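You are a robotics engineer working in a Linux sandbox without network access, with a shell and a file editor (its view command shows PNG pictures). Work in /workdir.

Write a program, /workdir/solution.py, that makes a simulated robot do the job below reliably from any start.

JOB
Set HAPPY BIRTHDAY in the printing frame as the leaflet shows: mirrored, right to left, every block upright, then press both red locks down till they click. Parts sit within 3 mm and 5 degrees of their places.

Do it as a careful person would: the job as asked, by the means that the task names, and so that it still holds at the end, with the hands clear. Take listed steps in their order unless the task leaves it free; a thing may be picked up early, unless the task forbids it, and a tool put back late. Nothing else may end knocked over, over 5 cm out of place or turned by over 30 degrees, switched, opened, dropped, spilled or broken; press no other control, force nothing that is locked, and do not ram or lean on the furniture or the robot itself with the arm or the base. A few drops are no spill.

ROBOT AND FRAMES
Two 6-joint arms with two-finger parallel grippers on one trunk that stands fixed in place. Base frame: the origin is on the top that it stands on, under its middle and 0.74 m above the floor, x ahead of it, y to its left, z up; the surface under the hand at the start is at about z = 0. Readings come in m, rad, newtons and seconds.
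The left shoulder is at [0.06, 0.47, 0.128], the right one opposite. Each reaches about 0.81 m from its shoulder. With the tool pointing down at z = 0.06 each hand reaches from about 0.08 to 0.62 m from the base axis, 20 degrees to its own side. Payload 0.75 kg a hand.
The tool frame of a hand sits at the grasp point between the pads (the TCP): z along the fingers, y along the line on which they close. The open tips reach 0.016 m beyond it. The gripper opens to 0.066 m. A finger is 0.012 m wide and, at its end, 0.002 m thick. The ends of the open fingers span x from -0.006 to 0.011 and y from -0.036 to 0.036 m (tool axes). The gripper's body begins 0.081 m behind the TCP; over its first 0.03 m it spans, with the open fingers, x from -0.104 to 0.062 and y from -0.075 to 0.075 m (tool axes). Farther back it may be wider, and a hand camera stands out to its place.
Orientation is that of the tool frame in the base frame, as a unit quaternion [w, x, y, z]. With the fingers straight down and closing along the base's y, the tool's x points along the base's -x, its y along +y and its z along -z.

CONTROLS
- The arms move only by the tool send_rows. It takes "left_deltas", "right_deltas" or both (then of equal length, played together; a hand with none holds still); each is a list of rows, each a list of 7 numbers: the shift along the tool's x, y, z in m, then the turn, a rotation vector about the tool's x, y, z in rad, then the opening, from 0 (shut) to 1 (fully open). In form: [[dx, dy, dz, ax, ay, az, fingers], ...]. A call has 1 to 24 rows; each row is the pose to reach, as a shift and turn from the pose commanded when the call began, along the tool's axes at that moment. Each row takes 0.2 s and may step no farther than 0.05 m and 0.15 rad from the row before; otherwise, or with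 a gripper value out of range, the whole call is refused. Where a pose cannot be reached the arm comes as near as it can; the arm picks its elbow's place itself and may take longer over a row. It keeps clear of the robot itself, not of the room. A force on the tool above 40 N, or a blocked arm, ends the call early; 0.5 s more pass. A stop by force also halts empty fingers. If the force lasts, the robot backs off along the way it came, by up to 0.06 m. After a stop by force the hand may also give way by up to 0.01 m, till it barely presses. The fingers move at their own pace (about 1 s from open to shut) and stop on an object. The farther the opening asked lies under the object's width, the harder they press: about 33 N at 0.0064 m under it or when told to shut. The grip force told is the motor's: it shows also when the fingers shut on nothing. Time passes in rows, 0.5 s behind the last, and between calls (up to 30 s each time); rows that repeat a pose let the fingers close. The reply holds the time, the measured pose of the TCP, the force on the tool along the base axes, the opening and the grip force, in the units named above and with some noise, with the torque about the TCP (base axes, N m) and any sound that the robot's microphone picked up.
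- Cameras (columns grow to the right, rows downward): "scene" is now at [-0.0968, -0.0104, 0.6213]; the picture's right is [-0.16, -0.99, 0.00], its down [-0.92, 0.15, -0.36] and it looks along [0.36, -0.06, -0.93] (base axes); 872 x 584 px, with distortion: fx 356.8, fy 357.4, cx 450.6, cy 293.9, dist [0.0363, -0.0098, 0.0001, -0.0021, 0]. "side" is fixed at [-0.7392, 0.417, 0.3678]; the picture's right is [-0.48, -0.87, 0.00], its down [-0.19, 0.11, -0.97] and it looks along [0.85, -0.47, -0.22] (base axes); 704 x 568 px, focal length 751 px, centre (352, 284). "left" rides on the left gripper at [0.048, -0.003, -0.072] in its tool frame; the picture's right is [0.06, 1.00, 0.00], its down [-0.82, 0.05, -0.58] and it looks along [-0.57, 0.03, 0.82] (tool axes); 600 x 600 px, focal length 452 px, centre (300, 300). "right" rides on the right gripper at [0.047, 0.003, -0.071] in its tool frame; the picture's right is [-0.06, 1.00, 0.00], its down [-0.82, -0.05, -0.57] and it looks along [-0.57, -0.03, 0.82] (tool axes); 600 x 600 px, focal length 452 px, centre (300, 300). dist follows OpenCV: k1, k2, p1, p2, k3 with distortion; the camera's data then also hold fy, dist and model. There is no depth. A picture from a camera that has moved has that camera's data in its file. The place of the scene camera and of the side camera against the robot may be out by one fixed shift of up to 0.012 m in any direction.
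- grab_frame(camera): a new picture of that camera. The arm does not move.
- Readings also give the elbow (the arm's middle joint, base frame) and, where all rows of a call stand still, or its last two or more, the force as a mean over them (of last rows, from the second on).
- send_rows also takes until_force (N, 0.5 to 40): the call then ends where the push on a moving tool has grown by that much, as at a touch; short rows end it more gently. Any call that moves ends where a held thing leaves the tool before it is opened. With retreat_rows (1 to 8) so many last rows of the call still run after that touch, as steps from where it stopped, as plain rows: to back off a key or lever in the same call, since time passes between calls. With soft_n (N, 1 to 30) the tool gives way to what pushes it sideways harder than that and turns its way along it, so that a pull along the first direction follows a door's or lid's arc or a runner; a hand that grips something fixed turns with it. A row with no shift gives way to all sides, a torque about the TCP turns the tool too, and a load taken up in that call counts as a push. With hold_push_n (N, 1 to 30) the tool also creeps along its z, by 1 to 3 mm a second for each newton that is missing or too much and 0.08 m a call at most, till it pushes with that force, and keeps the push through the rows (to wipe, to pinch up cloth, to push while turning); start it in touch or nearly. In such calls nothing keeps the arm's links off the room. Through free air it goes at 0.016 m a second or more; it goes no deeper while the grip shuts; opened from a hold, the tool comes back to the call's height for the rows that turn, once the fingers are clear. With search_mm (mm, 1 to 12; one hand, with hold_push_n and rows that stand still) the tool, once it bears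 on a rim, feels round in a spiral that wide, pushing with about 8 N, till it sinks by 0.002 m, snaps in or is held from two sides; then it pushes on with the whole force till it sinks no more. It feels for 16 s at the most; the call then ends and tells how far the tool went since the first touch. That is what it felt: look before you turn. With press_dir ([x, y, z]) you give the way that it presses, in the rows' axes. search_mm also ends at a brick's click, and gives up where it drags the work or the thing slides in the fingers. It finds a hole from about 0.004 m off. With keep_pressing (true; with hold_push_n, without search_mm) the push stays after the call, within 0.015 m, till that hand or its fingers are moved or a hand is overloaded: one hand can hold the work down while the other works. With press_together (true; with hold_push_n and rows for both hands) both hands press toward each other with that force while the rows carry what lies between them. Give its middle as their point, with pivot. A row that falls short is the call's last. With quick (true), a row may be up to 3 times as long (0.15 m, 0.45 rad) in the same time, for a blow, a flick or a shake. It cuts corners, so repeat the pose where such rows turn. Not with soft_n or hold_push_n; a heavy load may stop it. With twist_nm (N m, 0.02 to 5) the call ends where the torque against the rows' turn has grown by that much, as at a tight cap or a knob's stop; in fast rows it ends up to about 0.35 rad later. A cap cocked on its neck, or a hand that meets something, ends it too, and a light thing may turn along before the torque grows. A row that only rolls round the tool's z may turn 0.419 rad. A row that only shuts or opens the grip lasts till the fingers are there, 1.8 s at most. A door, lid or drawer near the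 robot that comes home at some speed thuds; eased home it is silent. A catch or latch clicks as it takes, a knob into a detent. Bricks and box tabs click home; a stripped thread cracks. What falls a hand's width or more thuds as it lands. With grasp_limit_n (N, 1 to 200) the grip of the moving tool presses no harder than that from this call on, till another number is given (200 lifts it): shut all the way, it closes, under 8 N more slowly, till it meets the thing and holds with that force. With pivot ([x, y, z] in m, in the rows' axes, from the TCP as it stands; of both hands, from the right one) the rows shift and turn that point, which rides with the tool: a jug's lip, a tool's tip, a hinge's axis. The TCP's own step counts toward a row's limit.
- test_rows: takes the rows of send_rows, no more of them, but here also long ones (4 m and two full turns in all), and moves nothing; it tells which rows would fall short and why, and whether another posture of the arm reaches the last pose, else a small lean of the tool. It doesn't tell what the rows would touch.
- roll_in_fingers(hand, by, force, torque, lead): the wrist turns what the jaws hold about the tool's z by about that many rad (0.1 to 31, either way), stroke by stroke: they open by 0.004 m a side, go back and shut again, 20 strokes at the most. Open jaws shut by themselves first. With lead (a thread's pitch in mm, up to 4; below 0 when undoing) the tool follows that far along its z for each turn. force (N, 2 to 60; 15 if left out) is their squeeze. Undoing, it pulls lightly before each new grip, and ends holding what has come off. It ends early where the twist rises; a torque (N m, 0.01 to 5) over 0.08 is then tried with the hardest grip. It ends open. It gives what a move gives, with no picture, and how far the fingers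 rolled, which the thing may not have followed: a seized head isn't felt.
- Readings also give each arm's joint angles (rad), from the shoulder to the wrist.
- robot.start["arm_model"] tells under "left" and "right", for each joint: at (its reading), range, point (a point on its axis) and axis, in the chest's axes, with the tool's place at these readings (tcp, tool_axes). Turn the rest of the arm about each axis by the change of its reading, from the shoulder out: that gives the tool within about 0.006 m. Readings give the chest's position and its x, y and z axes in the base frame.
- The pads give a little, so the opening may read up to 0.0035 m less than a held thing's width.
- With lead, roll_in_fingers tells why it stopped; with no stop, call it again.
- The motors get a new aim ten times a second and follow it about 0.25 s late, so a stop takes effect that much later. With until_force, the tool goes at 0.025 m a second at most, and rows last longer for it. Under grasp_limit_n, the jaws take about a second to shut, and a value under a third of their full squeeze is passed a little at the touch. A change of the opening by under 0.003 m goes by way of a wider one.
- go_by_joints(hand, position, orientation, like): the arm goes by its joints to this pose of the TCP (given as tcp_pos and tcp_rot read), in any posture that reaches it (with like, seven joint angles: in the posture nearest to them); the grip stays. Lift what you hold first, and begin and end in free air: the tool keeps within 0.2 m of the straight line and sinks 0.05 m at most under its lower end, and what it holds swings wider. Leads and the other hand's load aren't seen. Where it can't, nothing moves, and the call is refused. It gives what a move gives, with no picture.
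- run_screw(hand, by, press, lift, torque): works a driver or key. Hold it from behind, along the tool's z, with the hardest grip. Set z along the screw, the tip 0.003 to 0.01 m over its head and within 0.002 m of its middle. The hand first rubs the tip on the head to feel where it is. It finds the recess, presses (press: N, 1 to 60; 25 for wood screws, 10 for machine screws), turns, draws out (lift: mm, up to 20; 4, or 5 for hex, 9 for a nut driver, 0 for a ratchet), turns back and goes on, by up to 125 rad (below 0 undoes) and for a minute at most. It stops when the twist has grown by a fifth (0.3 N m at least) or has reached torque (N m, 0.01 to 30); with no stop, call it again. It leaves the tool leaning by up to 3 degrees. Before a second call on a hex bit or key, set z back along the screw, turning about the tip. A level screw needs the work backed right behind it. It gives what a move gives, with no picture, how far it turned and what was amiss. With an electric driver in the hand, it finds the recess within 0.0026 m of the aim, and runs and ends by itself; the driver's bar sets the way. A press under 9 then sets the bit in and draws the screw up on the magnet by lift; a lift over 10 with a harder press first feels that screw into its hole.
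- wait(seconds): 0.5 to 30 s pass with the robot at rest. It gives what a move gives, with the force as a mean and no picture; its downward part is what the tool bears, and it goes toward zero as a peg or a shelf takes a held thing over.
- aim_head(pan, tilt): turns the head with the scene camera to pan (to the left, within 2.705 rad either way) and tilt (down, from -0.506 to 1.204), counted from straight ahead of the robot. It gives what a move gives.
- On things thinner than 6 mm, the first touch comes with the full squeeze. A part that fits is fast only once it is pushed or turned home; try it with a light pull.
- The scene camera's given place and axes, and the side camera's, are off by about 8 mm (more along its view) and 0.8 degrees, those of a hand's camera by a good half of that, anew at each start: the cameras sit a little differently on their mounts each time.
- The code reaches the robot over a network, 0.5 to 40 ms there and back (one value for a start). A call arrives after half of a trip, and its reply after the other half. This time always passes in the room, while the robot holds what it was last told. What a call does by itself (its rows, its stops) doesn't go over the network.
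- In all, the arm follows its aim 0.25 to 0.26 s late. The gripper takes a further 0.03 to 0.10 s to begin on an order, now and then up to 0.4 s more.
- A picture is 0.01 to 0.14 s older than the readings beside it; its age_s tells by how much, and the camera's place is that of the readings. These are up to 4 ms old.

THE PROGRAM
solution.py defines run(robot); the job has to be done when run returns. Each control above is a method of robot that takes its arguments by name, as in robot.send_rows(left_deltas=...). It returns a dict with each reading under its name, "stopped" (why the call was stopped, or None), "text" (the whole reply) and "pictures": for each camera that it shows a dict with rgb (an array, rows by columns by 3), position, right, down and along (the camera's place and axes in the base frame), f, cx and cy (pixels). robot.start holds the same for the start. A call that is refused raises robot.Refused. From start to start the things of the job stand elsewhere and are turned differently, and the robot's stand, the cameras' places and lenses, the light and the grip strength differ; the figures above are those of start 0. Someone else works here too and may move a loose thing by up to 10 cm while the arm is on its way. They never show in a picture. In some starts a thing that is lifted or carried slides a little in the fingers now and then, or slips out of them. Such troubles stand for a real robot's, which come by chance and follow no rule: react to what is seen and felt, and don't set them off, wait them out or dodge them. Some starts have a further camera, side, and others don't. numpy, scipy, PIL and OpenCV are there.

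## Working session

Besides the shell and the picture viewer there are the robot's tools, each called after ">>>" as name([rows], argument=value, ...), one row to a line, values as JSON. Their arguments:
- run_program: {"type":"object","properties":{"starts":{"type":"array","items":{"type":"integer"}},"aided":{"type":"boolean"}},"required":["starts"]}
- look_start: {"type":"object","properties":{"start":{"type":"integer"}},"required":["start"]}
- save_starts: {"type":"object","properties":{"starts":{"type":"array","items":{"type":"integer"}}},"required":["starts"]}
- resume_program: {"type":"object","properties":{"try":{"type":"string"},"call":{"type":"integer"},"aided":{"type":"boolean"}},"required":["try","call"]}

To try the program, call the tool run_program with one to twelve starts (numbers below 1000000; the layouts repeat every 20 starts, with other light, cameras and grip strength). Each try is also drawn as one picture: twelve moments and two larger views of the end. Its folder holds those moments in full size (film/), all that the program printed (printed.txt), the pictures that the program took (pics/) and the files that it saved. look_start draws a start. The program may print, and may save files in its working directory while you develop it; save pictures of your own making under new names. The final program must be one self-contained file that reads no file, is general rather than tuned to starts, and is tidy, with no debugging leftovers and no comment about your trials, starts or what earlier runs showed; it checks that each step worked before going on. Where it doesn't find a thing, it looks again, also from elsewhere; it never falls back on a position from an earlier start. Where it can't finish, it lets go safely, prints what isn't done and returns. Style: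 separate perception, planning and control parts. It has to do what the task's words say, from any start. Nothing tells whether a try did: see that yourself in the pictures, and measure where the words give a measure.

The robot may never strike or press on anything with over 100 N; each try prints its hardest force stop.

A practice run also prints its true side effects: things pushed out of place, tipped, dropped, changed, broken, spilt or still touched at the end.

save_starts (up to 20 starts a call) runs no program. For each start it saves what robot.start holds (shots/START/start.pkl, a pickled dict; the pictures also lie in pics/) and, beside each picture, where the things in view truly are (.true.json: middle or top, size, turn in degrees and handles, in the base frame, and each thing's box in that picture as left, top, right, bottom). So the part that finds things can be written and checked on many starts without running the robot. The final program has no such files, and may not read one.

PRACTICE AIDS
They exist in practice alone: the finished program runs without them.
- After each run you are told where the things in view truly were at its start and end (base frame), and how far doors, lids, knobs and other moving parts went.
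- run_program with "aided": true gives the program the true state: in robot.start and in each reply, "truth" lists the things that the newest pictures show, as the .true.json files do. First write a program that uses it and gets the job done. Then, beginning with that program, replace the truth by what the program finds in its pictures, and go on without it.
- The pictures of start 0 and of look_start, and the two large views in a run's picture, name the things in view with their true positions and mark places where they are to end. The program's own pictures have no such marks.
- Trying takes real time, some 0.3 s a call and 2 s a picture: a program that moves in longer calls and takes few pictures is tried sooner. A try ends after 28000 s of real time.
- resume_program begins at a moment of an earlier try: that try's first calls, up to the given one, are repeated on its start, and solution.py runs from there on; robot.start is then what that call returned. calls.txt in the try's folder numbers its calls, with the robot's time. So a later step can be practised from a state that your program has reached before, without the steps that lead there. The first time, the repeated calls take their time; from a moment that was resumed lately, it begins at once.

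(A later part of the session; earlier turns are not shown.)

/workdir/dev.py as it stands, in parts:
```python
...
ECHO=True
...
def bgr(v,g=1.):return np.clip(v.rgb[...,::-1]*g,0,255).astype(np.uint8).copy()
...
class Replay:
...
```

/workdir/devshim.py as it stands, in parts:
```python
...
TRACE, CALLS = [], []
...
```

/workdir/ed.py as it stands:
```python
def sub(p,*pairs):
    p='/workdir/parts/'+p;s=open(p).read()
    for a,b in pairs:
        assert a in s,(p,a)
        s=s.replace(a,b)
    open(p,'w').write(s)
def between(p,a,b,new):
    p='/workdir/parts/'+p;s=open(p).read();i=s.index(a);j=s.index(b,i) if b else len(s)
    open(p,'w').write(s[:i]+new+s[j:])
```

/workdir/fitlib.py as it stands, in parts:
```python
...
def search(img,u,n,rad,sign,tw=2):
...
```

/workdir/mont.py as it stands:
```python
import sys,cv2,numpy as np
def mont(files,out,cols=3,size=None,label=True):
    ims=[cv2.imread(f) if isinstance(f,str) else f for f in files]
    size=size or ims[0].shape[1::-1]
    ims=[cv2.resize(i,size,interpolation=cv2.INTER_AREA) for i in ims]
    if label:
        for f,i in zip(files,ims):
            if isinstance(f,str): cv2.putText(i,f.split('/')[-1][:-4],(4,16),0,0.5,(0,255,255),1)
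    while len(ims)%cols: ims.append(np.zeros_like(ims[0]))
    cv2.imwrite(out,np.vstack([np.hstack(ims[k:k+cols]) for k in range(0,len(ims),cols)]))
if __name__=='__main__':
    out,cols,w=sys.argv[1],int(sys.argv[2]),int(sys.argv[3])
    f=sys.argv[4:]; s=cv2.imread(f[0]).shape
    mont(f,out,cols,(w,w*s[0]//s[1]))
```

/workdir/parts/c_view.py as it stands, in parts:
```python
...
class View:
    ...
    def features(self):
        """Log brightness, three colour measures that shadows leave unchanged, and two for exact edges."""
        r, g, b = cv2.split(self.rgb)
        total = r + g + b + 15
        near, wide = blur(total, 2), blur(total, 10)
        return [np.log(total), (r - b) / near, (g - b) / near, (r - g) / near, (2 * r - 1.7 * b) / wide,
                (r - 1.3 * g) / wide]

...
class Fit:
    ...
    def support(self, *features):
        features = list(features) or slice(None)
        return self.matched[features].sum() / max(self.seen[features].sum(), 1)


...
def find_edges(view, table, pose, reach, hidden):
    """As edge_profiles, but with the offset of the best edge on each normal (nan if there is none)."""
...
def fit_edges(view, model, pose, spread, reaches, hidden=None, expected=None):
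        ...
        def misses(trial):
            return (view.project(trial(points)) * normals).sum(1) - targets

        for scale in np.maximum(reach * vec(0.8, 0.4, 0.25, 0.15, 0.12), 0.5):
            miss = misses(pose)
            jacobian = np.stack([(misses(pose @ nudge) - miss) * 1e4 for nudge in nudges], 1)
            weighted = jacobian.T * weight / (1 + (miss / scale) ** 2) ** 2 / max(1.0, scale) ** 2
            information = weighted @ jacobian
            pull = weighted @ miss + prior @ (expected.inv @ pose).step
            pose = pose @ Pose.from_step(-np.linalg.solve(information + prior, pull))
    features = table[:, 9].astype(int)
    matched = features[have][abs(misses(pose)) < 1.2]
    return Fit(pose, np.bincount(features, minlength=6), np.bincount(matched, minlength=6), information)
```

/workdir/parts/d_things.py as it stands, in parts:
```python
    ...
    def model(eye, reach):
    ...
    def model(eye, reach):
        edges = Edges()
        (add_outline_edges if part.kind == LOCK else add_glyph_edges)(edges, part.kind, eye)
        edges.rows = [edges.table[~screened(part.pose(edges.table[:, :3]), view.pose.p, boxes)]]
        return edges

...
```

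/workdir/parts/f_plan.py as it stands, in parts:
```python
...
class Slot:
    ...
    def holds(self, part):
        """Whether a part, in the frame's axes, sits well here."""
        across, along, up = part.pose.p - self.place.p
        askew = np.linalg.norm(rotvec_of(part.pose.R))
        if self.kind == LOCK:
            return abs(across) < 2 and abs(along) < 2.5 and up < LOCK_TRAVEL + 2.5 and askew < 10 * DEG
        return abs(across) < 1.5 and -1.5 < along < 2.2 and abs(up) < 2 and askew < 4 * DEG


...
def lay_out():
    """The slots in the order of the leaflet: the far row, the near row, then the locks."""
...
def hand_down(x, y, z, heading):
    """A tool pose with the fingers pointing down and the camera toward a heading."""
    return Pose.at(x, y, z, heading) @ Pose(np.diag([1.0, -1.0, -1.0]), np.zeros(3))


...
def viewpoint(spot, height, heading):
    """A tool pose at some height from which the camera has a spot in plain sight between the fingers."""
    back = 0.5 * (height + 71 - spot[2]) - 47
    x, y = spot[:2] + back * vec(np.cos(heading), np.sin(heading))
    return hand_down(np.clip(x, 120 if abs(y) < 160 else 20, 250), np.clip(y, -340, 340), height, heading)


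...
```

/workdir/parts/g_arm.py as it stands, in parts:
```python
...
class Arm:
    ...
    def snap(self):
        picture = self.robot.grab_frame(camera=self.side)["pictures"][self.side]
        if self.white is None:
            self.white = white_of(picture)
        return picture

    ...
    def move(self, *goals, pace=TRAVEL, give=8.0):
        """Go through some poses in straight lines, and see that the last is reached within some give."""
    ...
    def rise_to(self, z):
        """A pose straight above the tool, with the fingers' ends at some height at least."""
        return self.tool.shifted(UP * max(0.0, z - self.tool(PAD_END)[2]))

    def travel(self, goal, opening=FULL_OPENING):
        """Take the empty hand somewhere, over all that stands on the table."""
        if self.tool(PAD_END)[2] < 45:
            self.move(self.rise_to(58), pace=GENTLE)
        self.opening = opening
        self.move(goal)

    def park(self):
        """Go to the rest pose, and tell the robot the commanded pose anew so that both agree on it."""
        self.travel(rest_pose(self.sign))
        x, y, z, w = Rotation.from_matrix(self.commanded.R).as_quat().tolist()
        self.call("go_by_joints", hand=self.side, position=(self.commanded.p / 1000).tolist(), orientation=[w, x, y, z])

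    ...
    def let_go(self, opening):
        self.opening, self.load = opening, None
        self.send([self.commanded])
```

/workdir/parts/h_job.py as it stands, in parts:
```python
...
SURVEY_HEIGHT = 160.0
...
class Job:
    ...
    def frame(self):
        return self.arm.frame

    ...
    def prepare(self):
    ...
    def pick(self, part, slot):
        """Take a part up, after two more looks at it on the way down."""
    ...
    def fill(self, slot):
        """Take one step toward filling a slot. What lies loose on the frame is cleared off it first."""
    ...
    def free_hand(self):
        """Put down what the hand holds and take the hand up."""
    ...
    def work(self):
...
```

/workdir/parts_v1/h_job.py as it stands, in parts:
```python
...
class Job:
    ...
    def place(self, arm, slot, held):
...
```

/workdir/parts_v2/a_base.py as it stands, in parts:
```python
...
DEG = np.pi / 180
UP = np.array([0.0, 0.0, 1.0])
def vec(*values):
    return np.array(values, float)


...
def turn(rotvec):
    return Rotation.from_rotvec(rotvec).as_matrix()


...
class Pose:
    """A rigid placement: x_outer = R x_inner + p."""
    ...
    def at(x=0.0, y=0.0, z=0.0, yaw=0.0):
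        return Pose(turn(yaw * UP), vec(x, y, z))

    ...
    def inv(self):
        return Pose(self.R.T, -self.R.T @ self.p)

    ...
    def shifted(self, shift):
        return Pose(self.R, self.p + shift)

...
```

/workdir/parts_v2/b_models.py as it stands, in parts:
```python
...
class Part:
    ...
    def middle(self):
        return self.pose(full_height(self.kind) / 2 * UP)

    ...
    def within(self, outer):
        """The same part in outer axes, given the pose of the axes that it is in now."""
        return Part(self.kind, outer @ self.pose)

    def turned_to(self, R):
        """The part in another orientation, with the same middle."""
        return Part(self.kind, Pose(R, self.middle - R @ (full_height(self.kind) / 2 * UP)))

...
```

>>> run_program(starts=[11,12,14,16,17,18,19], aided=true)

```text
start 11: the program ran to its end; ended at 505 s after 374 calls; force stops 0; side effects: none; picture: runs/015_start11/film.png
truly, at the start (base frame, m): printing frame middle [0.151, 0.0, 0.009], turned -104.0 degrees; candle ornament block middle [0.12, -0.235, 0.02], turned -90.0 degrees; letter h block middle [0.18, -0.175, 0.02], turned -88.0 degrees; letter a block middle [0.176, 0.239, 0.02], turned -96.0 degrees; letter p block middle [0.06, -0.175, 0.02], turned -94.0 degrees; letter p block middle [0.06, -0.295, 0.02], turned -87.0 degrees; letter y block middle [0.24, -0.235, 0.02], turned -88.0 degrees; candle ornament block middle [0.12, 0.302, 0.02], turned -93.0 degrees; letter b block middle [0.06, 0.305, 0.02], turned -89.0 degrees; letter i block middle [0.116, 0.242, 0.02], turned -92.0 degrees; letter r block middle [0.12, -0.175, 0.02], turned -84.0 degrees; letter t block middle [0.113, 0.182, 0.02], turned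 -97.0 degrees; letter h block middle [0.18, -0.235, 0.02], turned -89.0 degrees; letter d block middle [0.18, 0.299, 0.02], turned -93.0 degrees; letter a block middle [0.06, -0.235, 0.02], turned -92.0 degrees; letter y block middle [0.057, 0.245, 0.02], turned -92.0 degrees
truly, at the end (base frame, m): printing frame middle [0.151, 0.0, 0.009], turned -104.0 degrees; candle ornament block middle [0.158, -0.079, 0.02], turned -104.0 degrees; letter h block middle [0.126, 0.0, 0.02], turned -104.0 degrees; letter a block middle [0.136, 0.042, 0.02], turned -104.0 degrees; letter p block middle [0.179, 0.005, 0.02], turned -104.0 degrees; letter p block middle [0.174, -0.014, 0.02], turned -104.0 degrees; letter y block middle [0.183, 0.025, 0.02], turned -104.0 degrees; candle ornament block middle [0.19, 0.049, 0.02], turned -104.0 degrees; letter b block middle [0.108, -0.071, 0.02], turned -104.0 degrees; letter i block middle [0.112, -0.055, 0.02], turned -104.0 degrees; letter r block middle [0.116, -0.039, 0.02], turned -104.0 degrees; letter t block middle [0.121, -0.02, 0.02], turned -104.0 degrees; letter h block middle [0.164, -0.055, 0.02], turned -104.0 degrees; letter d block middle [0.131, 0.021, 0.02], turned -104.0 degrees; letter a block middle [0.169, -0.034, 0.02], turned -104.0 degrees; letter y block middle [0.142, 0.064, 0.02], turned -104.0 degrees
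Both rows are set and locked.

start 12: the program ran to its end; ended at 502 s after 382 calls; force stops 0; side effects: none; picture: runs/015_start12/film.png
truly, at the start (base frame, m): printing frame middle [0.163, -0.006, 0.009], turned -86.0 degrees; candle ornament block middle [0.12, -0.235, 0.02], turned -90.0 degrees; letter h block middle [0.18, -0.175, 0.02], turned -88.0 degrees; letter a block middle [0.173, 0.251, 0.02], turned -100.0 degrees; letter p block middle [0.06, -0.175, 0.02], turned -94.0 degrees; letter p block middle [0.06, -0.295, 0.02], turned -87.0 degrees; letter y block middle [0.24, -0.235, 0.02], turned -88.0 degrees; candle ornament block middle [0.121, 0.317, 0.02], turned -97.0 degrees; letter b block middle [0.061, 0.325, 0.02], turned -93.0 degrees; letter i block middle [0.114, 0.258, 0.02], turned -96.0 degrees; letter r block middle [0.12, -0.175, 0.02], turned -84.0 degrees; letter t block middle [0.106, 0.198, 0.02], turned -101.0 degrees; letter h block middle [0.18, -0.235, 0.02], turned -89.0 degrees; letter d block middle [0.181, 0.31, 0.02], turned -97.0 degrees; letter a block middle [0.06, -0.235, 0.02], turned -92.0 degrees; letter y block middle [0.054, 0.265, 0.02], turned -96.0 degrees
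truly, at the end (base frame, m): printing frame middle [0.163, -0.006, 0.009], turned -86.0 degrees; candle ornament block middle [0.192, -0.079, 0.02], turned -86.0 degrees; letter h block middle [0.138, -0.013, 0.02], turned -86.0 degrees; letter a block middle [0.135, 0.03, 0.02], turned -86.0 degrees; letter p block middle [0.186, 0.008, 0.02], turned -86.0 degrees; letter p block middle [0.188, -0.011, 0.02], turned -86.0 degrees; letter y block middle [0.185, 0.028, 0.02], turned -86.0 degrees; candle ornament block middle [0.184, 0.053, 0.02], turned -86.0 degrees; letter b block middle [0.143, -0.086, 0.02], turned -86.0 degrees; letter i block middle [0.142, -0.07, 0.02], turned -86.0 degrees; letter r block middle [0.141, -0.054, 0.02], turned -86.0 degrees; letter t block middle [0.14, -0.034, 0.02], turned -86.0 degrees; letter h block middle [0.191, -0.054, 0.02], turned -86.0 degrees; letter d block middle [0.137, 0.008, 0.02], turned -86.0 degrees; letter a block middle [0.19, -0.032, 0.02], turned -86.0 degrees; letter y block middle [0.134, 0.052, 0.02], turned -86.0 degrees
Both rows are set and locked.

start 14: the program ran to its end; ended at 529 s after 402 calls; force stops 0; side effects: none; picture: runs/015_start14/film.png
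truly, at the start (base frame, m): printing frame middle [0.172, 0.003, 0.009], turned -93.0 degrees; candle ornament block middle [0.12, -0.235, 0.02], turned -86.0 degrees; letter h block middle [0.176, -0.171, 0.02], turned -84.0 degrees; letter a block middle [0.174, 0.249, 0.02], turned -95.0 degrees; letter p block middle [0.056, -0.18, 0.02], turned -90.0 degrees; letter p block middle [0.065, -0.299, 0.02], turned -82.0 degrees; letter y block middle [0.24, -0.227, 0.02], turned -84.0 degrees; candle ornament block middle [0.117, 0.312, 0.02], turned -92.0 degrees; letter b block middle [0.057, 0.314, 0.02], turned -89.0 degrees; letter i block middle [0.114, 0.252, 0.02], turned -92.0 degrees; letter r block middle [0.116, -0.175, 0.02], turned -80.0 degrees; letter t block middle [0.112, 0.192, 0.02], turned -96.0 degrees; letter h block middle [0.18, -0.231, 0.02], turned -85.0 degrees; letter d block middle [0.177, 0.309, 0.02], turned -93.0 degrees; letter a block middle [0.061, -0.24, 0.02], turned -88.0 degrees; letter y block middle [0.054, 0.254, 0.02], turned -91.0 degrees
truly, at the end (base frame, m): printing frame middle [0.172, 0.003, 0.009], turned -93.0 degrees; candle ornament block middle [0.193, -0.073, 0.02], turned -93.0 degrees; letter h block middle [0.146, -0.002, 0.02], turned -93.0 degrees; letter a block middle [0.149, 0.041, 0.02], turned -93.0 degrees; letter p block middle [0.197, 0.013, 0.02], turned -93.0 degrees; letter p block middle [0.196, -0.006, 0.02], turned -93.0 degrees; letter y block middle [0.198, 0.034, 0.02], turned -93.0 degrees; candle ornament block middle [0.2, 0.058, 0.02], turned -93.0 degrees; letter b block middle [0.143, -0.075, 0.02], turned -93.0 degrees; letter i block middle [0.144, -0.059, 0.02],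 turned -93.0 degrees; letter r block middle [0.144, -0.042, 0.02], turned -93.0 degrees; letter t block middle [0.146, -0.022, 0.02], turned -93.0 degrees; letter h block middle [0.194, -0.049, 0.02], turned -93.0 degrees; letter d block middle [0.148, 0.019, 0.02], turned -93.0 degrees; letter a block middle [0.195, -0.027, 0.02], turned -93.0 degrees; letter y block middle [0.15, 0.064, 0.02], turned -93.0 degrees
Both rows are set and locked.

start 16: the program ran to its end; ended at 502 s after 375 calls; force stops 0; side effects: none; picture: runs/015_start16/film.png
truly, at the start (base frame, m): printing frame middle [0.153, 0.003, 0.009], turned -97.0 degrees; candle ornament block middle [0.12, -0.235, 0.02], turned -90.0 degrees; letter h block middle [0.18, -0.175, 0.02], turned -88.0 degrees; letter a block middle [0.172, 0.245, 0.02], turned -96.0 degrees; letter p block middle [0.06, -0.175, 0.02], turned -94.0 degrees; letter p block middle [0.06, -0.295, 0.02], turned -87.0 degrees; letter y block middle [0.24, -0.235, 0.02], turned -88.0 degrees; candle ornament block middle [0.116, 0.308, 0.02], turned -93.0 degrees; letter b block middle [0.056, 0.312, 0.02], turned -90.0 degrees; letter i block middle [0.112, 0.248, 0.02], turned -93.0 degrees; letter r block middle [0.12, -0.175, 0.02], turned -84.0 degrees; letter t block middle [0.109, 0.188, 0.02], turned -97.0 degrees; letter h block middle [0.18, -0.235, 0.02], turned -89.0 degrees; letter d block middle [0.176, 0.304, 0.02], turned -94.0 degrees; letter a block middle [0.06, -0.235, 0.02], turned -92.0 degrees; letter y block middle [0.052, 0.252, 0.02], turned -92.0 degrees
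truly, at the end (base frame, m): printing frame middle [0.153, 0.003, 0.009], turned -97.0 degrees; candle ornament block middle [0.169, -0.074, 0.02], turned -97.0 degrees; letter h block middle [0.128, 0.001, 0.02], turned -97.0 degrees; letter a block middle [0.133, 0.044, 0.02], turned -97.0 degrees; letter p block middle [0.18, 0.012, 0.02], turned -97.0 degrees; letter p block middle [0.178, -0.007, 0.02], turned -97.0 degrees; letter y block middle [0.182, 0.033, 0.02], turned -97.0 degrees; candle ornament block middle [0.185, 0.057, 0.02], turned -97.0 degrees; letter b block middle [0.12, -0.072, 0.02], turned -97.0 degrees; letter i block middle [0.122, -0.056, 0.02], turned -97.0 degrees; letter r block middle [0.123, -0.039, 0.02], turned -97.0 degrees; letter t block middle [0.126, -0.02, 0.02], turned -97.0 degrees; letter h block middle [0.172, -0.049, 0.02], turned -97.0 degrees; letter d block middle [0.13, 0.022, 0.02], turned -97.0 degrees; letter a block middle [0.175, -0.028, 0.02], turned -97.0 degrees; letter y block middle [0.136, 0.066, 0.02], turned -97.0 degrees
Both rows are set and locked.

start 17: the program ran to its end; ended at 559 s after 439 calls; force stops 0; side effects: none; picture: runs/015_start17/film.png
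truly, at the start (base frame, m): printing frame middle [0.151, -0.017, 0.009], turned -90.0 degrees; candle ornament block middle [0.12, -0.235, 0.02], turned -90.0 degrees; letter h block middle [0.18, -0.175, 0.02], turned -88.0 degrees; letter a block middle [0.178, 0.222, 0.02], turned -90.0 degrees; letter p block middle [0.06, -0.175, 0.02], turned -94.0 degrees; letter p block middle [0.06, -0.295, 0.02], turned -87.0 degrees; letter y block middle [0.24, -0.235, 0.02], turned -88.0 degrees; candle ornament block middle [0.116, 0.28, 0.02], turned -87.0 degrees; letter b block middle [0.056, 0.277, 0.02], turned -84.0 degrees; letter i block middle [0.118, 0.22, 0.02], turned -87.0 degrees; letter r block middle [0.12, -0.175, 0.02], turned -84.0 degrees; letter t block middle [0.121, 0.16, 0.02], turned -91.0 degrees; letter h block middle [0.18, -0.235, 0.02], turned -89.0 degrees; letter d block middle [0.176, 0.282, 0.02], turned -88.0 degrees; letter a block middle [0.06, -0.235, 0.02], turned -92.0 degrees; letter y block middle [0.058, 0.217, 0.02], turned -86.0 degrees
truly, at the end (base frame, m): printing frame middle [0.151, -0.017, 0.009], turned -90.0 degrees; candle ornament block middle [0.175, -0.092, 0.02], turned -90.0 degrees; letter h block middle [0.125, -0.023, 0.02], turned -90.0 degrees; letter a block middle [0.126, 0.02, 0.02], turned -90.0 degrees; letter p block middle [0.175, -0.006, 0.02], turned -90.0 degrees; letter p block middle [0.176, -0.025, 0.02], turned -90.0 degrees; letter y block middle [0.176, 0.015, 0.02], turned -90.0 degrees; candle ornament block middle [0.176, 0.04, 0.02], turned -90.0 degrees; letter b block middle [0.125, -0.096, 0.02], turned -90.0 degrees; letter i block middle [0.125, -0.08, 0.02], turned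 -90.0 degrees; letter r block middle [0.126, -0.063, 0.02], turned -90.0 degrees; letter t block middle [0.126, -0.043, 0.02], turned -90.0 degrees; letter h block middle [0.175, -0.068, 0.02], turned -90.0 degrees; letter d block middle [0.126, -0.002, 0.02], turned -90.0 degrees; letter a block middle [0.175, -0.046, 0.02], turned -90.0 degrees; letter y block middle [0.126, 0.043, 0.02], turned -90.0 degrees
A in the near row: the A has slipped out of the fingers
A in the near row: stopped in row 2 (left hand): the held thing left the tool; the commanded pose is now the measured one
Both rows are set and locked.

start 18: the program ran to its end; ended at 520 s after 398 calls; force stops 0; side effects: none; picture: runs/015_start18/film.png
truly, at the start (base frame, m): printing frame middle [0.161, -0.003, 0.009], turned -108.0 degrees; candle ornament block middle [0.124, -0.235, 0.02], turned -90.0 degrees; letter h block middle [0.184, -0.175, 0.02], turned -88.0 degrees; letter a block middle [0.184, 0.24, 0.02], turned -93.0 degrees; letter p block middle [0.064, -0.175, 0.02], turned -94.0 degrees; letter p block middle [0.065, -0.295, 0.02], turned -86.0 degrees; letter y block middle [0.244, -0.234, 0.02], turned -88.0 degrees; candle ornament block middle [0.124, 0.301, 0.02], turned -90.0 degrees; letter b block middle [0.064, 0.301, 0.02], turned -87.0 degrees; letter i block middle [0.124, 0.241, 0.02], turned -90.0 degrees; letter r block middle [0.124, -0.175, 0.02], turned -84.0 degrees; letter t block middle [0.124, 0.181, 0.02], turned -94.0 degrees; letter h block middle [0.184, -0.235, 0.02], turned -89.0 degrees; letter d block middle [0.184, 0.3, 0.02], turned -91.0 degrees; letter a block middle [0.064, -0.235, 0.02], turned -92.0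 degrees; letter y block middle [0.064, 0.241, 0.02], turned -89.0 degrees
truly, at the end (base frame, m): printing frame middle [0.161, -0.003, 0.009], turned -108.0 degrees; candle ornament block middle [0.162, -0.082, 0.02], turned -108.0 degrees; letter h block middle [0.135, -0.001, 0.02], turned -108.0 degrees; letter a block middle [0.149, 0.041, 0.02], turned -108.0 degrees; letter p block middle [0.188, 0.001, 0.02], turned -108.0 degrees; letter p block middle [0.183, -0.017, 0.02], turned -108.0 degrees; letter y block middle [0.195, 0.02, 0.02], turned -108.0 degrees; candle ornament block middle [0.202, 0.044, 0.02], turned -107.0 degrees; letter b block middle [0.113, -0.07, 0.02], turned -108.0 degrees; letter i block middle [0.118, -0.055, 0.02], turned -108.0 degrees; letter r block middle [0.123, -0.039, 0.02], turned -108.0 degrees; letter t block middle [0.129, -0.02, 0.02], turned -108.0 degrees; letter h block middle [0.17, -0.058, 0.02], turned -108.0 degrees; letter d block middle [0.142, 0.02, 0.02], turned -108.0 degrees; letter a block middle [0.176, -0.037, 0.02], turned -108.0 degrees; letter y block middle [0.155, 0.062, 0.02], turned -108.0 degrees
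Both rows are set and locked.

start 19: the program ran to its end; ended at 512 s after 397 calls; force stops 0; side effects: none; picture: runs/015_start19/film.png
truly, at the start (base frame, m): printing frame middle [0.15, 0.0, 0.009], turned -84.0 degrees; candle ornament block middle [0.12, -0.235, 0.02], turned -90.0 degrees; letter h block middle [0.18, -0.175, 0.02], turned -88.0 degrees; letter a block middle [0.178, 0.224, 0.02], turned -94.0 degrees; letter p block middle [0.06, -0.175, 0.02], turned -94.0 degrees; letter p block middle [0.06, -0.295, 0.02], turned -87.0 degrees; letter y block middle [0.24, -0.235, 0.02], turned -88.0 degrees; candle ornament block middle [0.119, 0.285, 0.02], turned -91.0 degrees; letter b block middle [0.059, 0.287, 0.02], turned -87.0 degrees; letter i block middle [0.118, 0.225, 0.02], turned -91.0 degrees; letter r block middle [0.12, -0.175, 0.02], turned -84.0 degrees; letter t block middle [0.116, 0.165, 0.02], turned -95.0 degrees; letter h block middle [0.18, -0.235, 0.02], turned -89.0 degrees; letter d block middle [0.179, 0.284, 0.02], turned -91.0 degrees; letter a block middle [0.06, -0.235, 0.02], turned -92.0 degrees; letter y block middle [0.058, 0.227, 0.02], turned -90.0 degrees
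truly, at the end (base frame, m): printing frame middle [0.15, 0.0, 0.009], turned -84.0 degrees; candle ornament block middle [0.183, -0.072, 0.02], turned -84.0 degrees; letter h block middle [0.126, -0.008, 0.02], turned -84.0 degrees; letter a block middle [0.121, 0.035, 0.02], turned -84.0 degrees; letter p block middle [0.174, 0.014, 0.02], turned -84.0 degrees; letter p block middle [0.176, -0.005, 0.02], turned -84.0 degrees; letter y block middle [0.172, 0.035, 0.02], turned -84.0 degrees; candle ornament block middle [0.169, 0.059, 0.02], turned -84.0 degrees; letter b block middle [0.134, -0.081, 0.02], turned -84.0 degrees; letter i block middle [0.133, -0.065, 0.02], turned -84.0 degrees; letter r block middle [0.13, -0.049, 0.02], turned -84.0 degrees; letter t block middle [0.128, -0.029, 0.02], turned -84.0 degrees; letter h block middle [0.18, -0.047, 0.02], turned -84.0 degrees; letter d block middle [0.124, 0.013, 0.02], turned -84.0 degrees; letter a block middle [0.178, -0.026, 0.02], turned -84.0 degrees; letter y block middle [0.119, 0.057, 0.02], turned -84.0 degrees
Both rows are set and locked.
```

```bash
cd /workdir && python3 st.py 015; grep -E -B7 -A3 "SETBACK" runs/015_start17/notes.txt | cut -c1-220; awk -F: '$1>=296 && $1<=350' runs/015_start17/notes.txt | grep -E "\(\(|plan" | cut -c1-250
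```

```text
runs/015_start11 208: SET R in the near row [-0.2 1.8 -0.1 -0.1 -0.0 0.1]
runs/015_start11 227: SET T in the near row [-0.3 1.2 -1.8 -0.3 -0.1 0.2]
runs/015_start11 265: SET D in the near row [-0.4 0.6 -1.8 -0.1 -0.1 0.1]
runs/015_start11 307: SET D in the near row [-0.7 -0.5 -2.2 -0.1 -0.1 0.6]
runs/015_start11 369: SET D in the near row [-0.7 -0.6 -2.2 -0.2 -0.1 0.5]
runs/015_start14 149: SET Y in the far row [-0.1 1.8 0.4 -0.2 -0.0 -0.0]
runs/015_start14 245:   entered [0.4 3.7 14.7]
runs/015_start17 304: SETBACK A in the near row the A has slipped out of the fingers
runs/015_start17 305: STOPPED stopped in row 2 (left hand): the held thing left the tool; the commanded pose is now the measured one 0.00 [173.0 213.9 71.3]
runs/015_start17 305: SETBACK A in the near row stopped in row 2 (left hand): the held thing left the tool; the commanded pose is now the measured one
runs/015_start17 366: SET D in the near row [-0.5 -0.0 -1.8 -0.1 -0.2 0.1]
held 239 [ 0.94  0.01  0.05  0.42  0.07 -0.02  0.01] [0.05 0.07 0.42 0.58 0.58 0.18 0.13] [ 0.76 -0.2  -1.1  -1.6  -1.6  -0.8  -0.4 ] [1.  0.3 1.6 2.  2.2 0.7 0.5]
set [-0.04  0.09 -0.22 -0.02 -0.03  0.06] [0.28 0.52 0.77 0.2  0.12 0.2 ]
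frame [[  0.66   0.74   0.83   0.97]
 [ 29.    37.    49.65 131.  ]] confirm [0.72 0.87 0.93 1.  ]
settle [391  48  24  13   9   2   2   3   1] entered [ 0.02  3.46 11.45] [0.29 1.87 0.87] [-0.9 -1.9  8.5]
295: plan A left 0.89 39.00 lean 0.00 None
297: ((L 0.90 [231.7 221.4 7.6]) (E 0.90 [173.4 158.2 6.8]) (A 0.91 [171.1 219.5 8.3]))
297: plan A left 0.89 39.00 lean 0.00 None
299:   confirm A 0.99 [-0.1 -0.2 0.1 0.0 -0.2 0.1]
299:   settled 0 [2.2 -0.2 1.2 -0.1 -0.1 0.4]
302:   settled 2 [-0.0 0.8 -0.1 -0.0 0.0 0.3]
303:   width 24.40 25.30 [3.3 -0.8 27.0]
304: SETBACK A in the near row the A has slipped out of the fingers
305: STOPPED stopped in row 2 (left hand): the held thing left the tool; the commanded pose is now the measured one 0.00 [173.0 213.9 71.3]
305: SETBACK A in the near row stopped in row 2 (left hand): the held thing left the tool; the commanded pose is now the measured one
308:   frame 0.94 204 [0.3 -0.7 -0.5 0.2 -0.7 0.0]
310:   frame 0.89 80 [-0.3 -0.2 -0.0 0.1 0.1 -0.1]
310:   confirm candles 1.00 [0.4 -1.2 -0.9 -0.2 0.0 0.2]
297: ((L 0.90 [231.7 221.4 7.6]) (E 0.90 [173.4 158.2 6.8]) (A 0.91 [171.1 219.5 8.3]))
297: plan A left 0.89 39.00 lean 0.00 None
316: ((L 0.92 [231.9 221.4 7.0]) (E 0.90 [173.7 157.8 5.9]) (A 0.92 [172.7 218.0 5.6]))
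316: plan A left 0.88 39.00 lean 0.00 None
318: ((L 0.89 [232.1 221.3 7.6]) (E 0.91 [173.7 158.1 6.9]) (A 0.90 [172.8 218.6 8.3]))
318: plan A left 0.88 39.00 lean 0.00 None
339: plan Y left 0.77 39.00 lean 0.00 None
341: ((Y 0.88 [51.0 214.3 7.5]) (lock 1.00 [53.1 153.7 6.4]))
341: plan Y left 0.77 39.00 lean 0.00 None
```

```bash
cd /workdir && python3 - <<'E'
import pickle
d=pickle.load(open('runs/015_start17/rec.pkl','rb'))
for i in range(302,307):
    n,k,r=d['calls'][i];print(i+1,n,r.get('time'),len(k.get('left_deltas',[])),r.get('left_tcp_pos'),r.get('left_gripper_width'),r.get('left_grasp_force'),r.get('stopped'),r.get('heard'),[(x['centre'],x['yaw'],x['tilt']) for x in r['truth'] if 'letter a' in x['name'] and x['centre'][1]>.1])
E
grep -E "  frame 0\.(6|7[0-4])" runs/01[45]*/notes.txt | head -20; grep -E "confirm \w+ 0\.(7|8[0-4])" runs/01[45]*/notes.txt | head
```

```text
303 send_rows 396.6 1 [0.1775, 0.2135, 0.0349] 0.0244 25.3 None None [([0.179, 0.222, 0.02], -90.0, 0)]
304 send_rows 398.3 6 [0.1782, 0.213, 0.067] 0.0 16.5 None None [([0.18, 0.222, 0.02], -90.0, 0)]
305 send_rows 399.1 3 [0.1789, 0.2115, 0.0705] 0.0 19.1 stopped in row 2 (left hand): the held thing left the tool; the commanded pose is now the measured one None [([0.18, 0.222, 0.02], -90.0, 0)]
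306 send_rows 400.0 2 [0.18, 0.2095, 0.079] 0.0 19.4 None None [([0.18, 0.222, 0.02], -90.0, 0)]
307 send_rows 402.8 11 [0.148, 0.0441, 0.1605] 0.0659 0.0 None None [([0.18, 0.222, 0.02], -90.0, 0)]
runs/014_start13/notes.txt:52:   frame 0.72 187 [0.2 0.1 -0.0 0.2 -0.0 -0.1]
runs/014_start13/notes.txt:68:   frame 0.70 141 [-0.1 0.3 0.1 0.0 -0.0 0.1]
runs/014_start13/notes.txt:84:   frame 0.73 120 [0.1 0.2 0.0 0.0 0.0 -0.0]
runs/014_start13/notes.txt:102:   frame 0.70 99 [0.2 0.4 -0.2 0.0 -0.0 0.0]
runs/014_start13/notes.txt:172:   frame 0.71 55 [0.1 -0.3 -0.4 -0.1 -0.1 -0.1]
runs/015_start11/notes.txt:184:   frame 0.73 52 [0.2 0.1 0.3 0.2 0.1 -0.0]
runs/015_start11/notes.txt:258:   frame 0.74 45 [0.1 0.0 0.1 -0.2 -0.1 0.2]
runs/015_start11/notes.txt:277:   frame 0.71 55 [-0.3 0.2 -0.4 -0.1 -0.2 0.0]
runs/015_start17/notes.txt:145:   frame 0.72 64 [-0.0 -0.2 -0.4 0.0 -0.1 -0.1]
runs/015_start17/notes.txt:174:   frame 0.72 108 [0.2 0.1 0.5 -0.6 -0.1 -0.0]
runs/015_start17/notes.txt:289:   frame 0.66 60 [0.1 -0.2 0.3 -0.4 -0.0 0.1]
runs/014_start13/notes.txt:380:   confirm lock 0.81 [-0.2 0.5 -0.4 -0.1 -0.1 -0.4]
runs/015_start17/notes.txt:61:   confirm H 0.72 [-0.1 0.3 0.5 -0.2 0.1 -0.1]
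runs/015_start17/notes.txt:395:   confirm lock 0.80 [0.1 -0.3 -0.9 -0.0 -0.0 -0.7]
```

```bash
cd /workdir && cat > t38.py <<'E'
exec(open('dev.py').read())
import re,collections
B=collections.defaultdict(list)
for f in glob.glob('runs/01[45]*/notes.txt'):
    L=[l for l in open(f) if ' SET ' in l and '[' in l]
    last={}
    for l in L:
        k=l.split('SET ')[1].split(' [')[0];v=np.array(re.search(r'\[(.*)\]',l).group(1).split(),float);B[k].append(v)
for k,v in B.items():v=np.array(v);print(k.ljust(26),len(v),v.mean(0)[:3],v.std(0)[:3],v[:,1].max())
# truth at the end, in the frame's axes
T=collections.defaultdict(list)
for f in glob.glob('runs/01[45]*/rec.pkl'):
    d=pickle.load(open(f,'rb'));t=[c[2]['truth'] for c in d['calls'] if c[2].get('truth')]
    t=max(t[-12:],key=len);fr=[x for x in t if 'frame' in x['name']][0]
    P=np.array([x['centre'] for x in t if 'block' in x['name']])*1000
    if len(P)<15:continue
    c=np.array(fr['centre'])*1000;best=None
    Q=Pose.at(c[0],c[1],0,(fr['yaw']+90)*DEG).inv(P)
    for s in lay_out()[:15]:T[(s.row,s.place.p[1])].append(Q[np.argmin(np.linalg.norm(Q[:,:2]-s.place.p[:2],axis=1)),1]-s.place.p[1])
print([round(float(np.mean(v)),1) for v in T.values()])
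E
python3 t38.py; python3 - <<'E'
import cv2
a=cv2.imread('/workdir/runs/015_start17/film.png');print(a.shape)
import glob;print(sorted(glob.glob('/workdir/runs/015_start17/film/*')))
b=cv2.imread('/workdir/start0/pics/000_scene.png');cv2.imwrite('/workdir/v/a.png',cv2.resize(b[235:345,345:500],None,fx=7,fy=7,interpolation=cv2.INTER_CUBIC))
E
```

```text
candles in the far row     82 [ 0.25 -0.14 -0.35] [0.25 0.38 0.51] 0.7
H in the far row           41 [-0.05  0.06 -0.2 ] [0.23 0.37 0.33] 1.1
A in the far row           41 [-0.06  0.25  0.43] [0.24 0.28 0.49] 1.1
P in the far row           82 [-0.1  -0.09  0.21] [0.25 0.36 0.49] 1.0
Y in the far row           41 [-0.07  0.36  0.01] [0.22 0.51 0.53] 1.8
B in the near row          41 [ 0.03 -0.56 -0.59] [0.24 0.35 0.55] -0.0
I in the near row          41 [ 0.01 -0.01 -0.4 ] [0.22 0.27 0.66] 0.4
R in the near row          41 [-0.19  0.2  -0.31] [0.28 0.44 0.53] 1.8
T in the near row          41 [0.09 0.74 0.03] [0.21 0.36 0.67] 1.8
H in the near row          41 [-0.28  0.44 -0.21] [0.21 0.38 0.35] 1.5
D in the near row          43 [-0.13  0.06 -1.03] [0.27 0.42 0.53] 0.9
A in the near row          40 [0.1  0.24 0.36] [0.21 0.26 0.59] 0.7
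Y in the near row          40 [-0.13 -0.04 -0.45] [0.22 0.28 0.62] 0.6
lock in the far row        27 [-0.03  0.33  0.86] [0.24 0.33 0.9 ] 1.0
lock in the near row       26 [-0.22  0.82  0.84] [0.2  0.4  1.03] 1.8
[0.2, 0.2, 0.1, 0.2, 0.2, 0.3, 0.3, 0.1, 0.3, 0.9, 0.7, 0.6, 0.5, 0.2, 0.1]
(1000, 1280, 3)
['/workdir/runs/015_start17/film/00_0s.png', '/workdir/runs/015_start17/film/01_27s.png', '/workdir/runs/015_start17/film/02_56s.png', '/workdir/runs/015_start17/film/03_87s.png', '/workdir/runs/015_start17/film/04_112s.png', '/workdir/runs/015_start17/film/05_142s.png', '/workdir/runs/015_start17/film/06_182s.png', '/workdir/runs/015_start17/film/07_233s.png', '/workdir/runs/015_start17/film/08_291s.png', '/workdir/runs/015_start17/film/09_381s.png', '/workdir/runs/015_start17/film/10_474s.png', '/workdir/runs/015_start17/film/11_559s.png']
```

View /workdir/v/a.png

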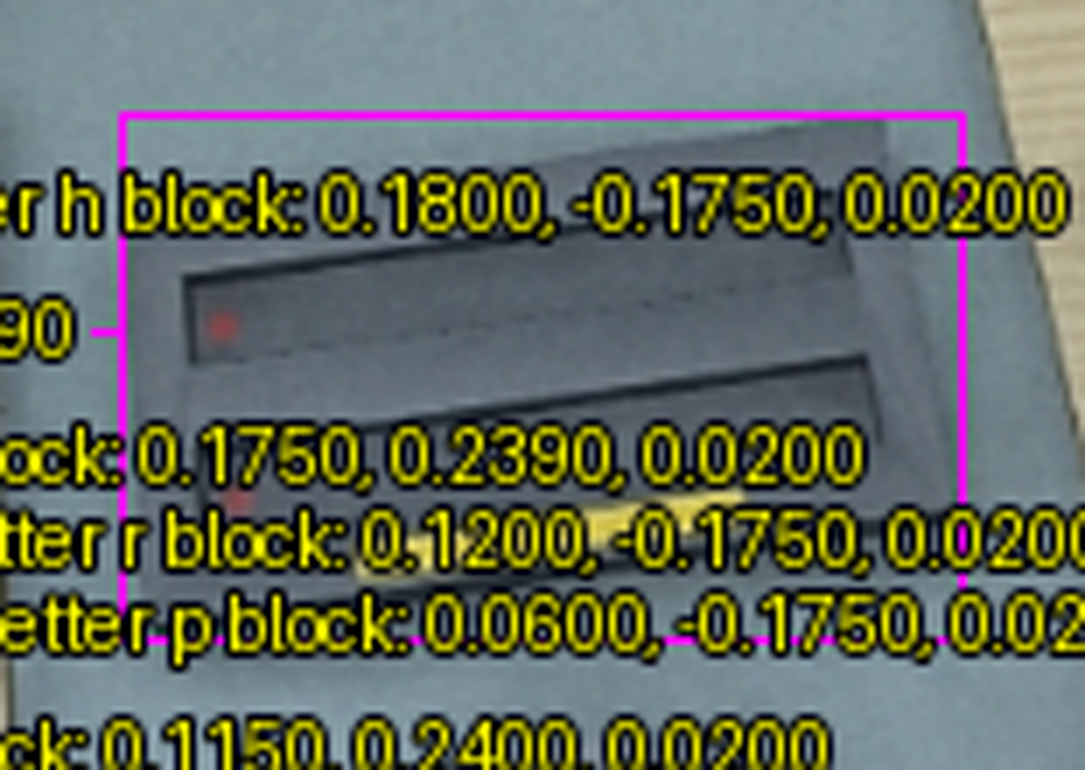

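```bash
cd /workdir && sed -n '61p;145p;289p' runs/015_start17/notes.txt; sed -n '68p' runs/014_start13/notes.txt; cat > t39.py <<'E'
exec(open('dev.py').read());ECHO=False
ims=[]
_fe=fit_edges
def fit_edges(view,model,pose,spread,reaches,hidden=None,expected=None):
    f=_fe(view,model,pose,spread,reaches,hidden,expected)
    if R.k in want and sys._getframe(1).f_code.co_name in('fit_frame','fit_part') and f.support()<.75:
        t=model(f.pose.inv(view.pose.p),2).table;t,px,n,fo=find_edges(view,t,f.pose,2,hidden);im=bgr(view,1.5)
        for p,x in zip(px,fo):cv2.circle(im,tuple(np.round(p).astype(int)),1,(0,0,255) if np.isnan(x) else (0,255,0) if abs(x)<1.2 else (0,255,255),-1)
        ims.append(im)
    return f
import re
for run,lines in(('015_start17',(61,145,289)),('014_start13',(68,))):
    L=open(f'runs/{run}/notes.txt').readlines();want=[int(L[k-1].split(':')[0]) for k in lines]
    R=Replay(run,max(want));R.count=0;job=Job(R)
    try:job.work()
    except End:pass
cv2.imwrite('v/a.png',np.vstack([np.hstack(ims[:2]),np.hstack(ims[2:4])]))
E
python3 t39.py
```

```text
77: plan A right 0.75 39.00 lean 0.00 None
171:   home [0.4 -0.1 9.0] (-1.70 6.10 2.20)
312: SET T in the near row [-0.2 0.1 -0.9 0.0 -0.2 -0.4]
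82:   settled 0 [0.2 -0.2 -1.1 0.1 0.7 0.0]
A in the near row: the A has slipped out of the fingers
A in the near row: stopped in row 2 (left hand): the held thing left the tool; the commanded pose is now the measured one
```

View /workdir/v/a.png

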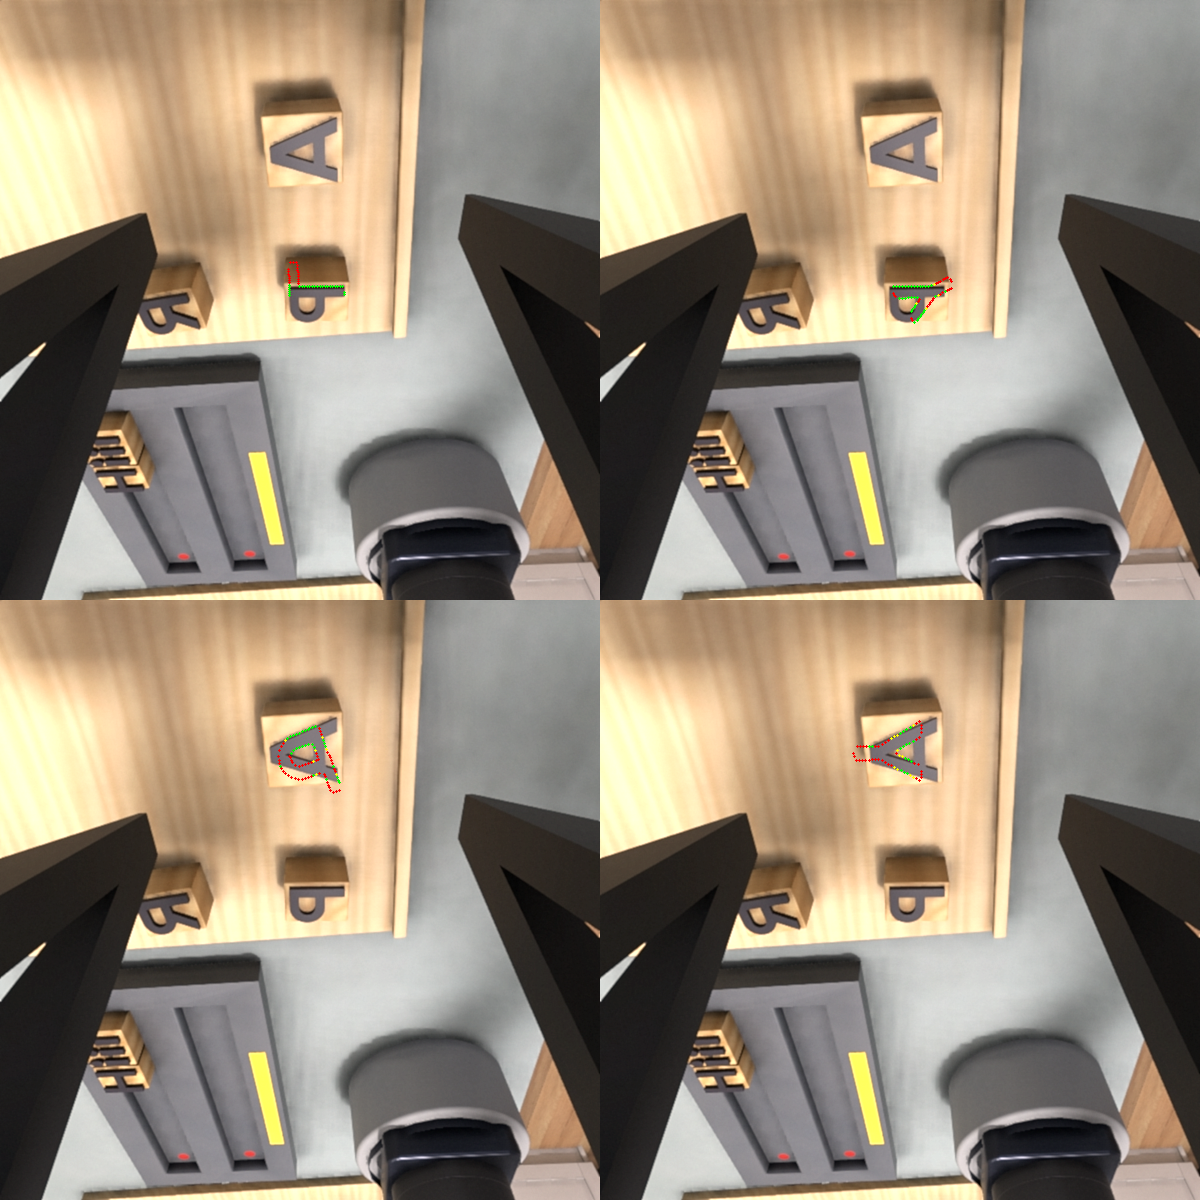

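```bash
cd /workdir && sed -i "s/want=\[int.*$/want=lines/" t39.py && python3 t39.py
```

```text
(no output)
```

View /workdir/v/a.png

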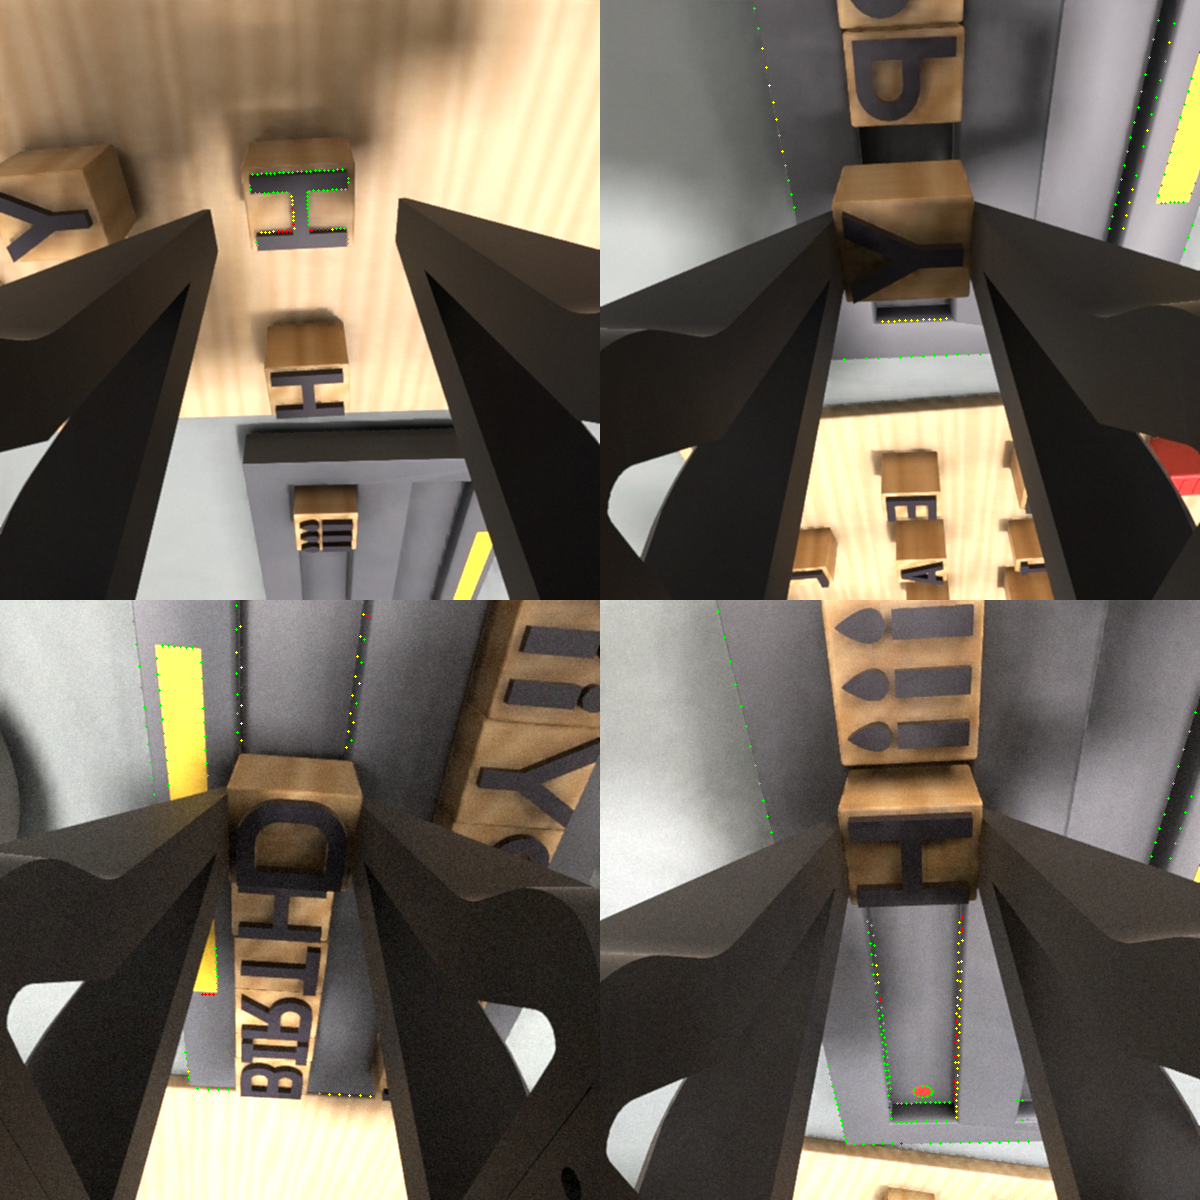

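```bash
cd /workdir && python3 - <<'E'
from ed import *
sub('c_view.py',("    matched = features[have][abs(misses(pose)) < 1.2]\n","    leeway = np.clip(0.45 * view.focal[0] / np.linalg.norm(pose(points) - view.pose.p, axis=1), 1.2, 2.0)\n    matched = features[have][abs(misses(pose)) < leeway]\n"))
sub('f_plan.py',("abs(up) < 2 and askew","up < 3 and askew"))
E
cat > x5.py <<'E'
def _run(robot):
    job = Job(robot); job.prepare()
    rng = np.random.RandomState(int(abs(job.frame.p[0] * 1000)) % 1000)
    for slot in job.slots[:3]: job.fill(slot)
    log = []
    F = lambda x, y: job.frame(vec(x, y, 0))
    order = [("R", 1, None), ("P", 1, None), ("Y", 1, None), ("P", 1, lambda: F(-15, -75)), ("lock", 1, lambda: F(20, -125)), ("H", 1, lambda: F(20, -45)),
             ("I", 0, None), ("B", 0, None), ("T", 0, lambda: F(-10, 60)), ("D", 0, lambda: F(110, 30)), ("candles", 0, None), ("Y", 0, lambda: F(-10, 140)), ("A", 0, lambda: F(15, 10)), ("E", 0, None)]
    for kind, side, where in order:
        try:
            c = [p for p in job.loose if p.kind == kind and p.pose.tilt < .1 and not getattr(p, "dropped", 0)]
            part = min(c, key=lambda p: p.middle[1] * (1 if side else -1))
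            spot = part.middle * (1, 1, 0)
            plan = job.pick(part, job.slots[4]); arm = plan.arm
            spot = where() if where else spot + rng.randn(3) * (4, 4, 0)
            load = arm.load.within(arm.tool)
            R = turn(rng.uniform(-.6, .6) * UP) @ turn(rng.uniform(.45, .6) * turn(rng.uniform(0, 6.3) * UP)[:, 0]) @ load.pose.R
            goal = load.turned_to(R); goal = goal.within(Pose.at(*(spot + 52 * UP - np.r_[goal.middle[:2], goal.bottom])))
            tool = goal.pose @ arm.load.pose.inv
            arm.move(arm.tool.shifted(20 * UP), Pose(arm.tool.R, tool.p), tool, give=30); arm.let_go(50)
            arm.move(arm.rise_to(90), give=30)
            arm.travel(viewpoint(spot, SURVEY_HEIGHT, arm.heading)); p = arm.snap(); views = [(robot.count, arm.tool, arm.body.mount, arm.white, arm.width)]
            name = {"candles": "candle"}.get(kind, "letter " + kind.lower())
            t = [x for x in CALLS[-1][2].get("truth", []) if x["name"].startswith(name)]
            t = min(t, key=lambda x: np.linalg.norm(np.array(x["centre"][:2]) * 1000 - spot[:2]), default=None)
            if t and np.linalg.norm(np.array(t["centre"][:2]) * 1000 - spot[:2]) < 70: spot = np.array(t["centre"]) * 1000
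            else: t = None
            for aslant, back in ((-45, .55), (0, .15), (45, .55)):
                h = arm.heading + aslant * DEG; d = back * (100 + 71 - 20) - 47
                x, y = spot[:2] + d * vec(np.cos(h), np.sin(h))
                arm.travel(hand_down(max(x, 120 if abs(y) < 160 else 20), np.clip(y, -340, 340), 100, h)); arm.snap()
                views.append((robot.count, arm.tool, arm.body.mount, arm.white, arm.width))
            print(kind, t and (t["centre"], t["tilt"]))
            log.append(dict(kind=kind, truth=t, spot=spot, side=arm.side, frame=(arm.frame.R, arm.frame.p), known=[(p.kind, p.pose.R, p.pose.p) for p in job.loose + job.set_parts],
                            views=[(c, T.R, T.p, M.R, M.p, w, o) for c, T, M, w, o in views]))
        except (Setback, ValueError) as e:
            print(kind, "skipped", e)
            try: job.free_hand()
            except Setback: pass
    _pk.dump(log, open("drops.pkl", "wb")); job.arm.park()
E
python3 build.py x5.py
```

```text
1754 lines
```

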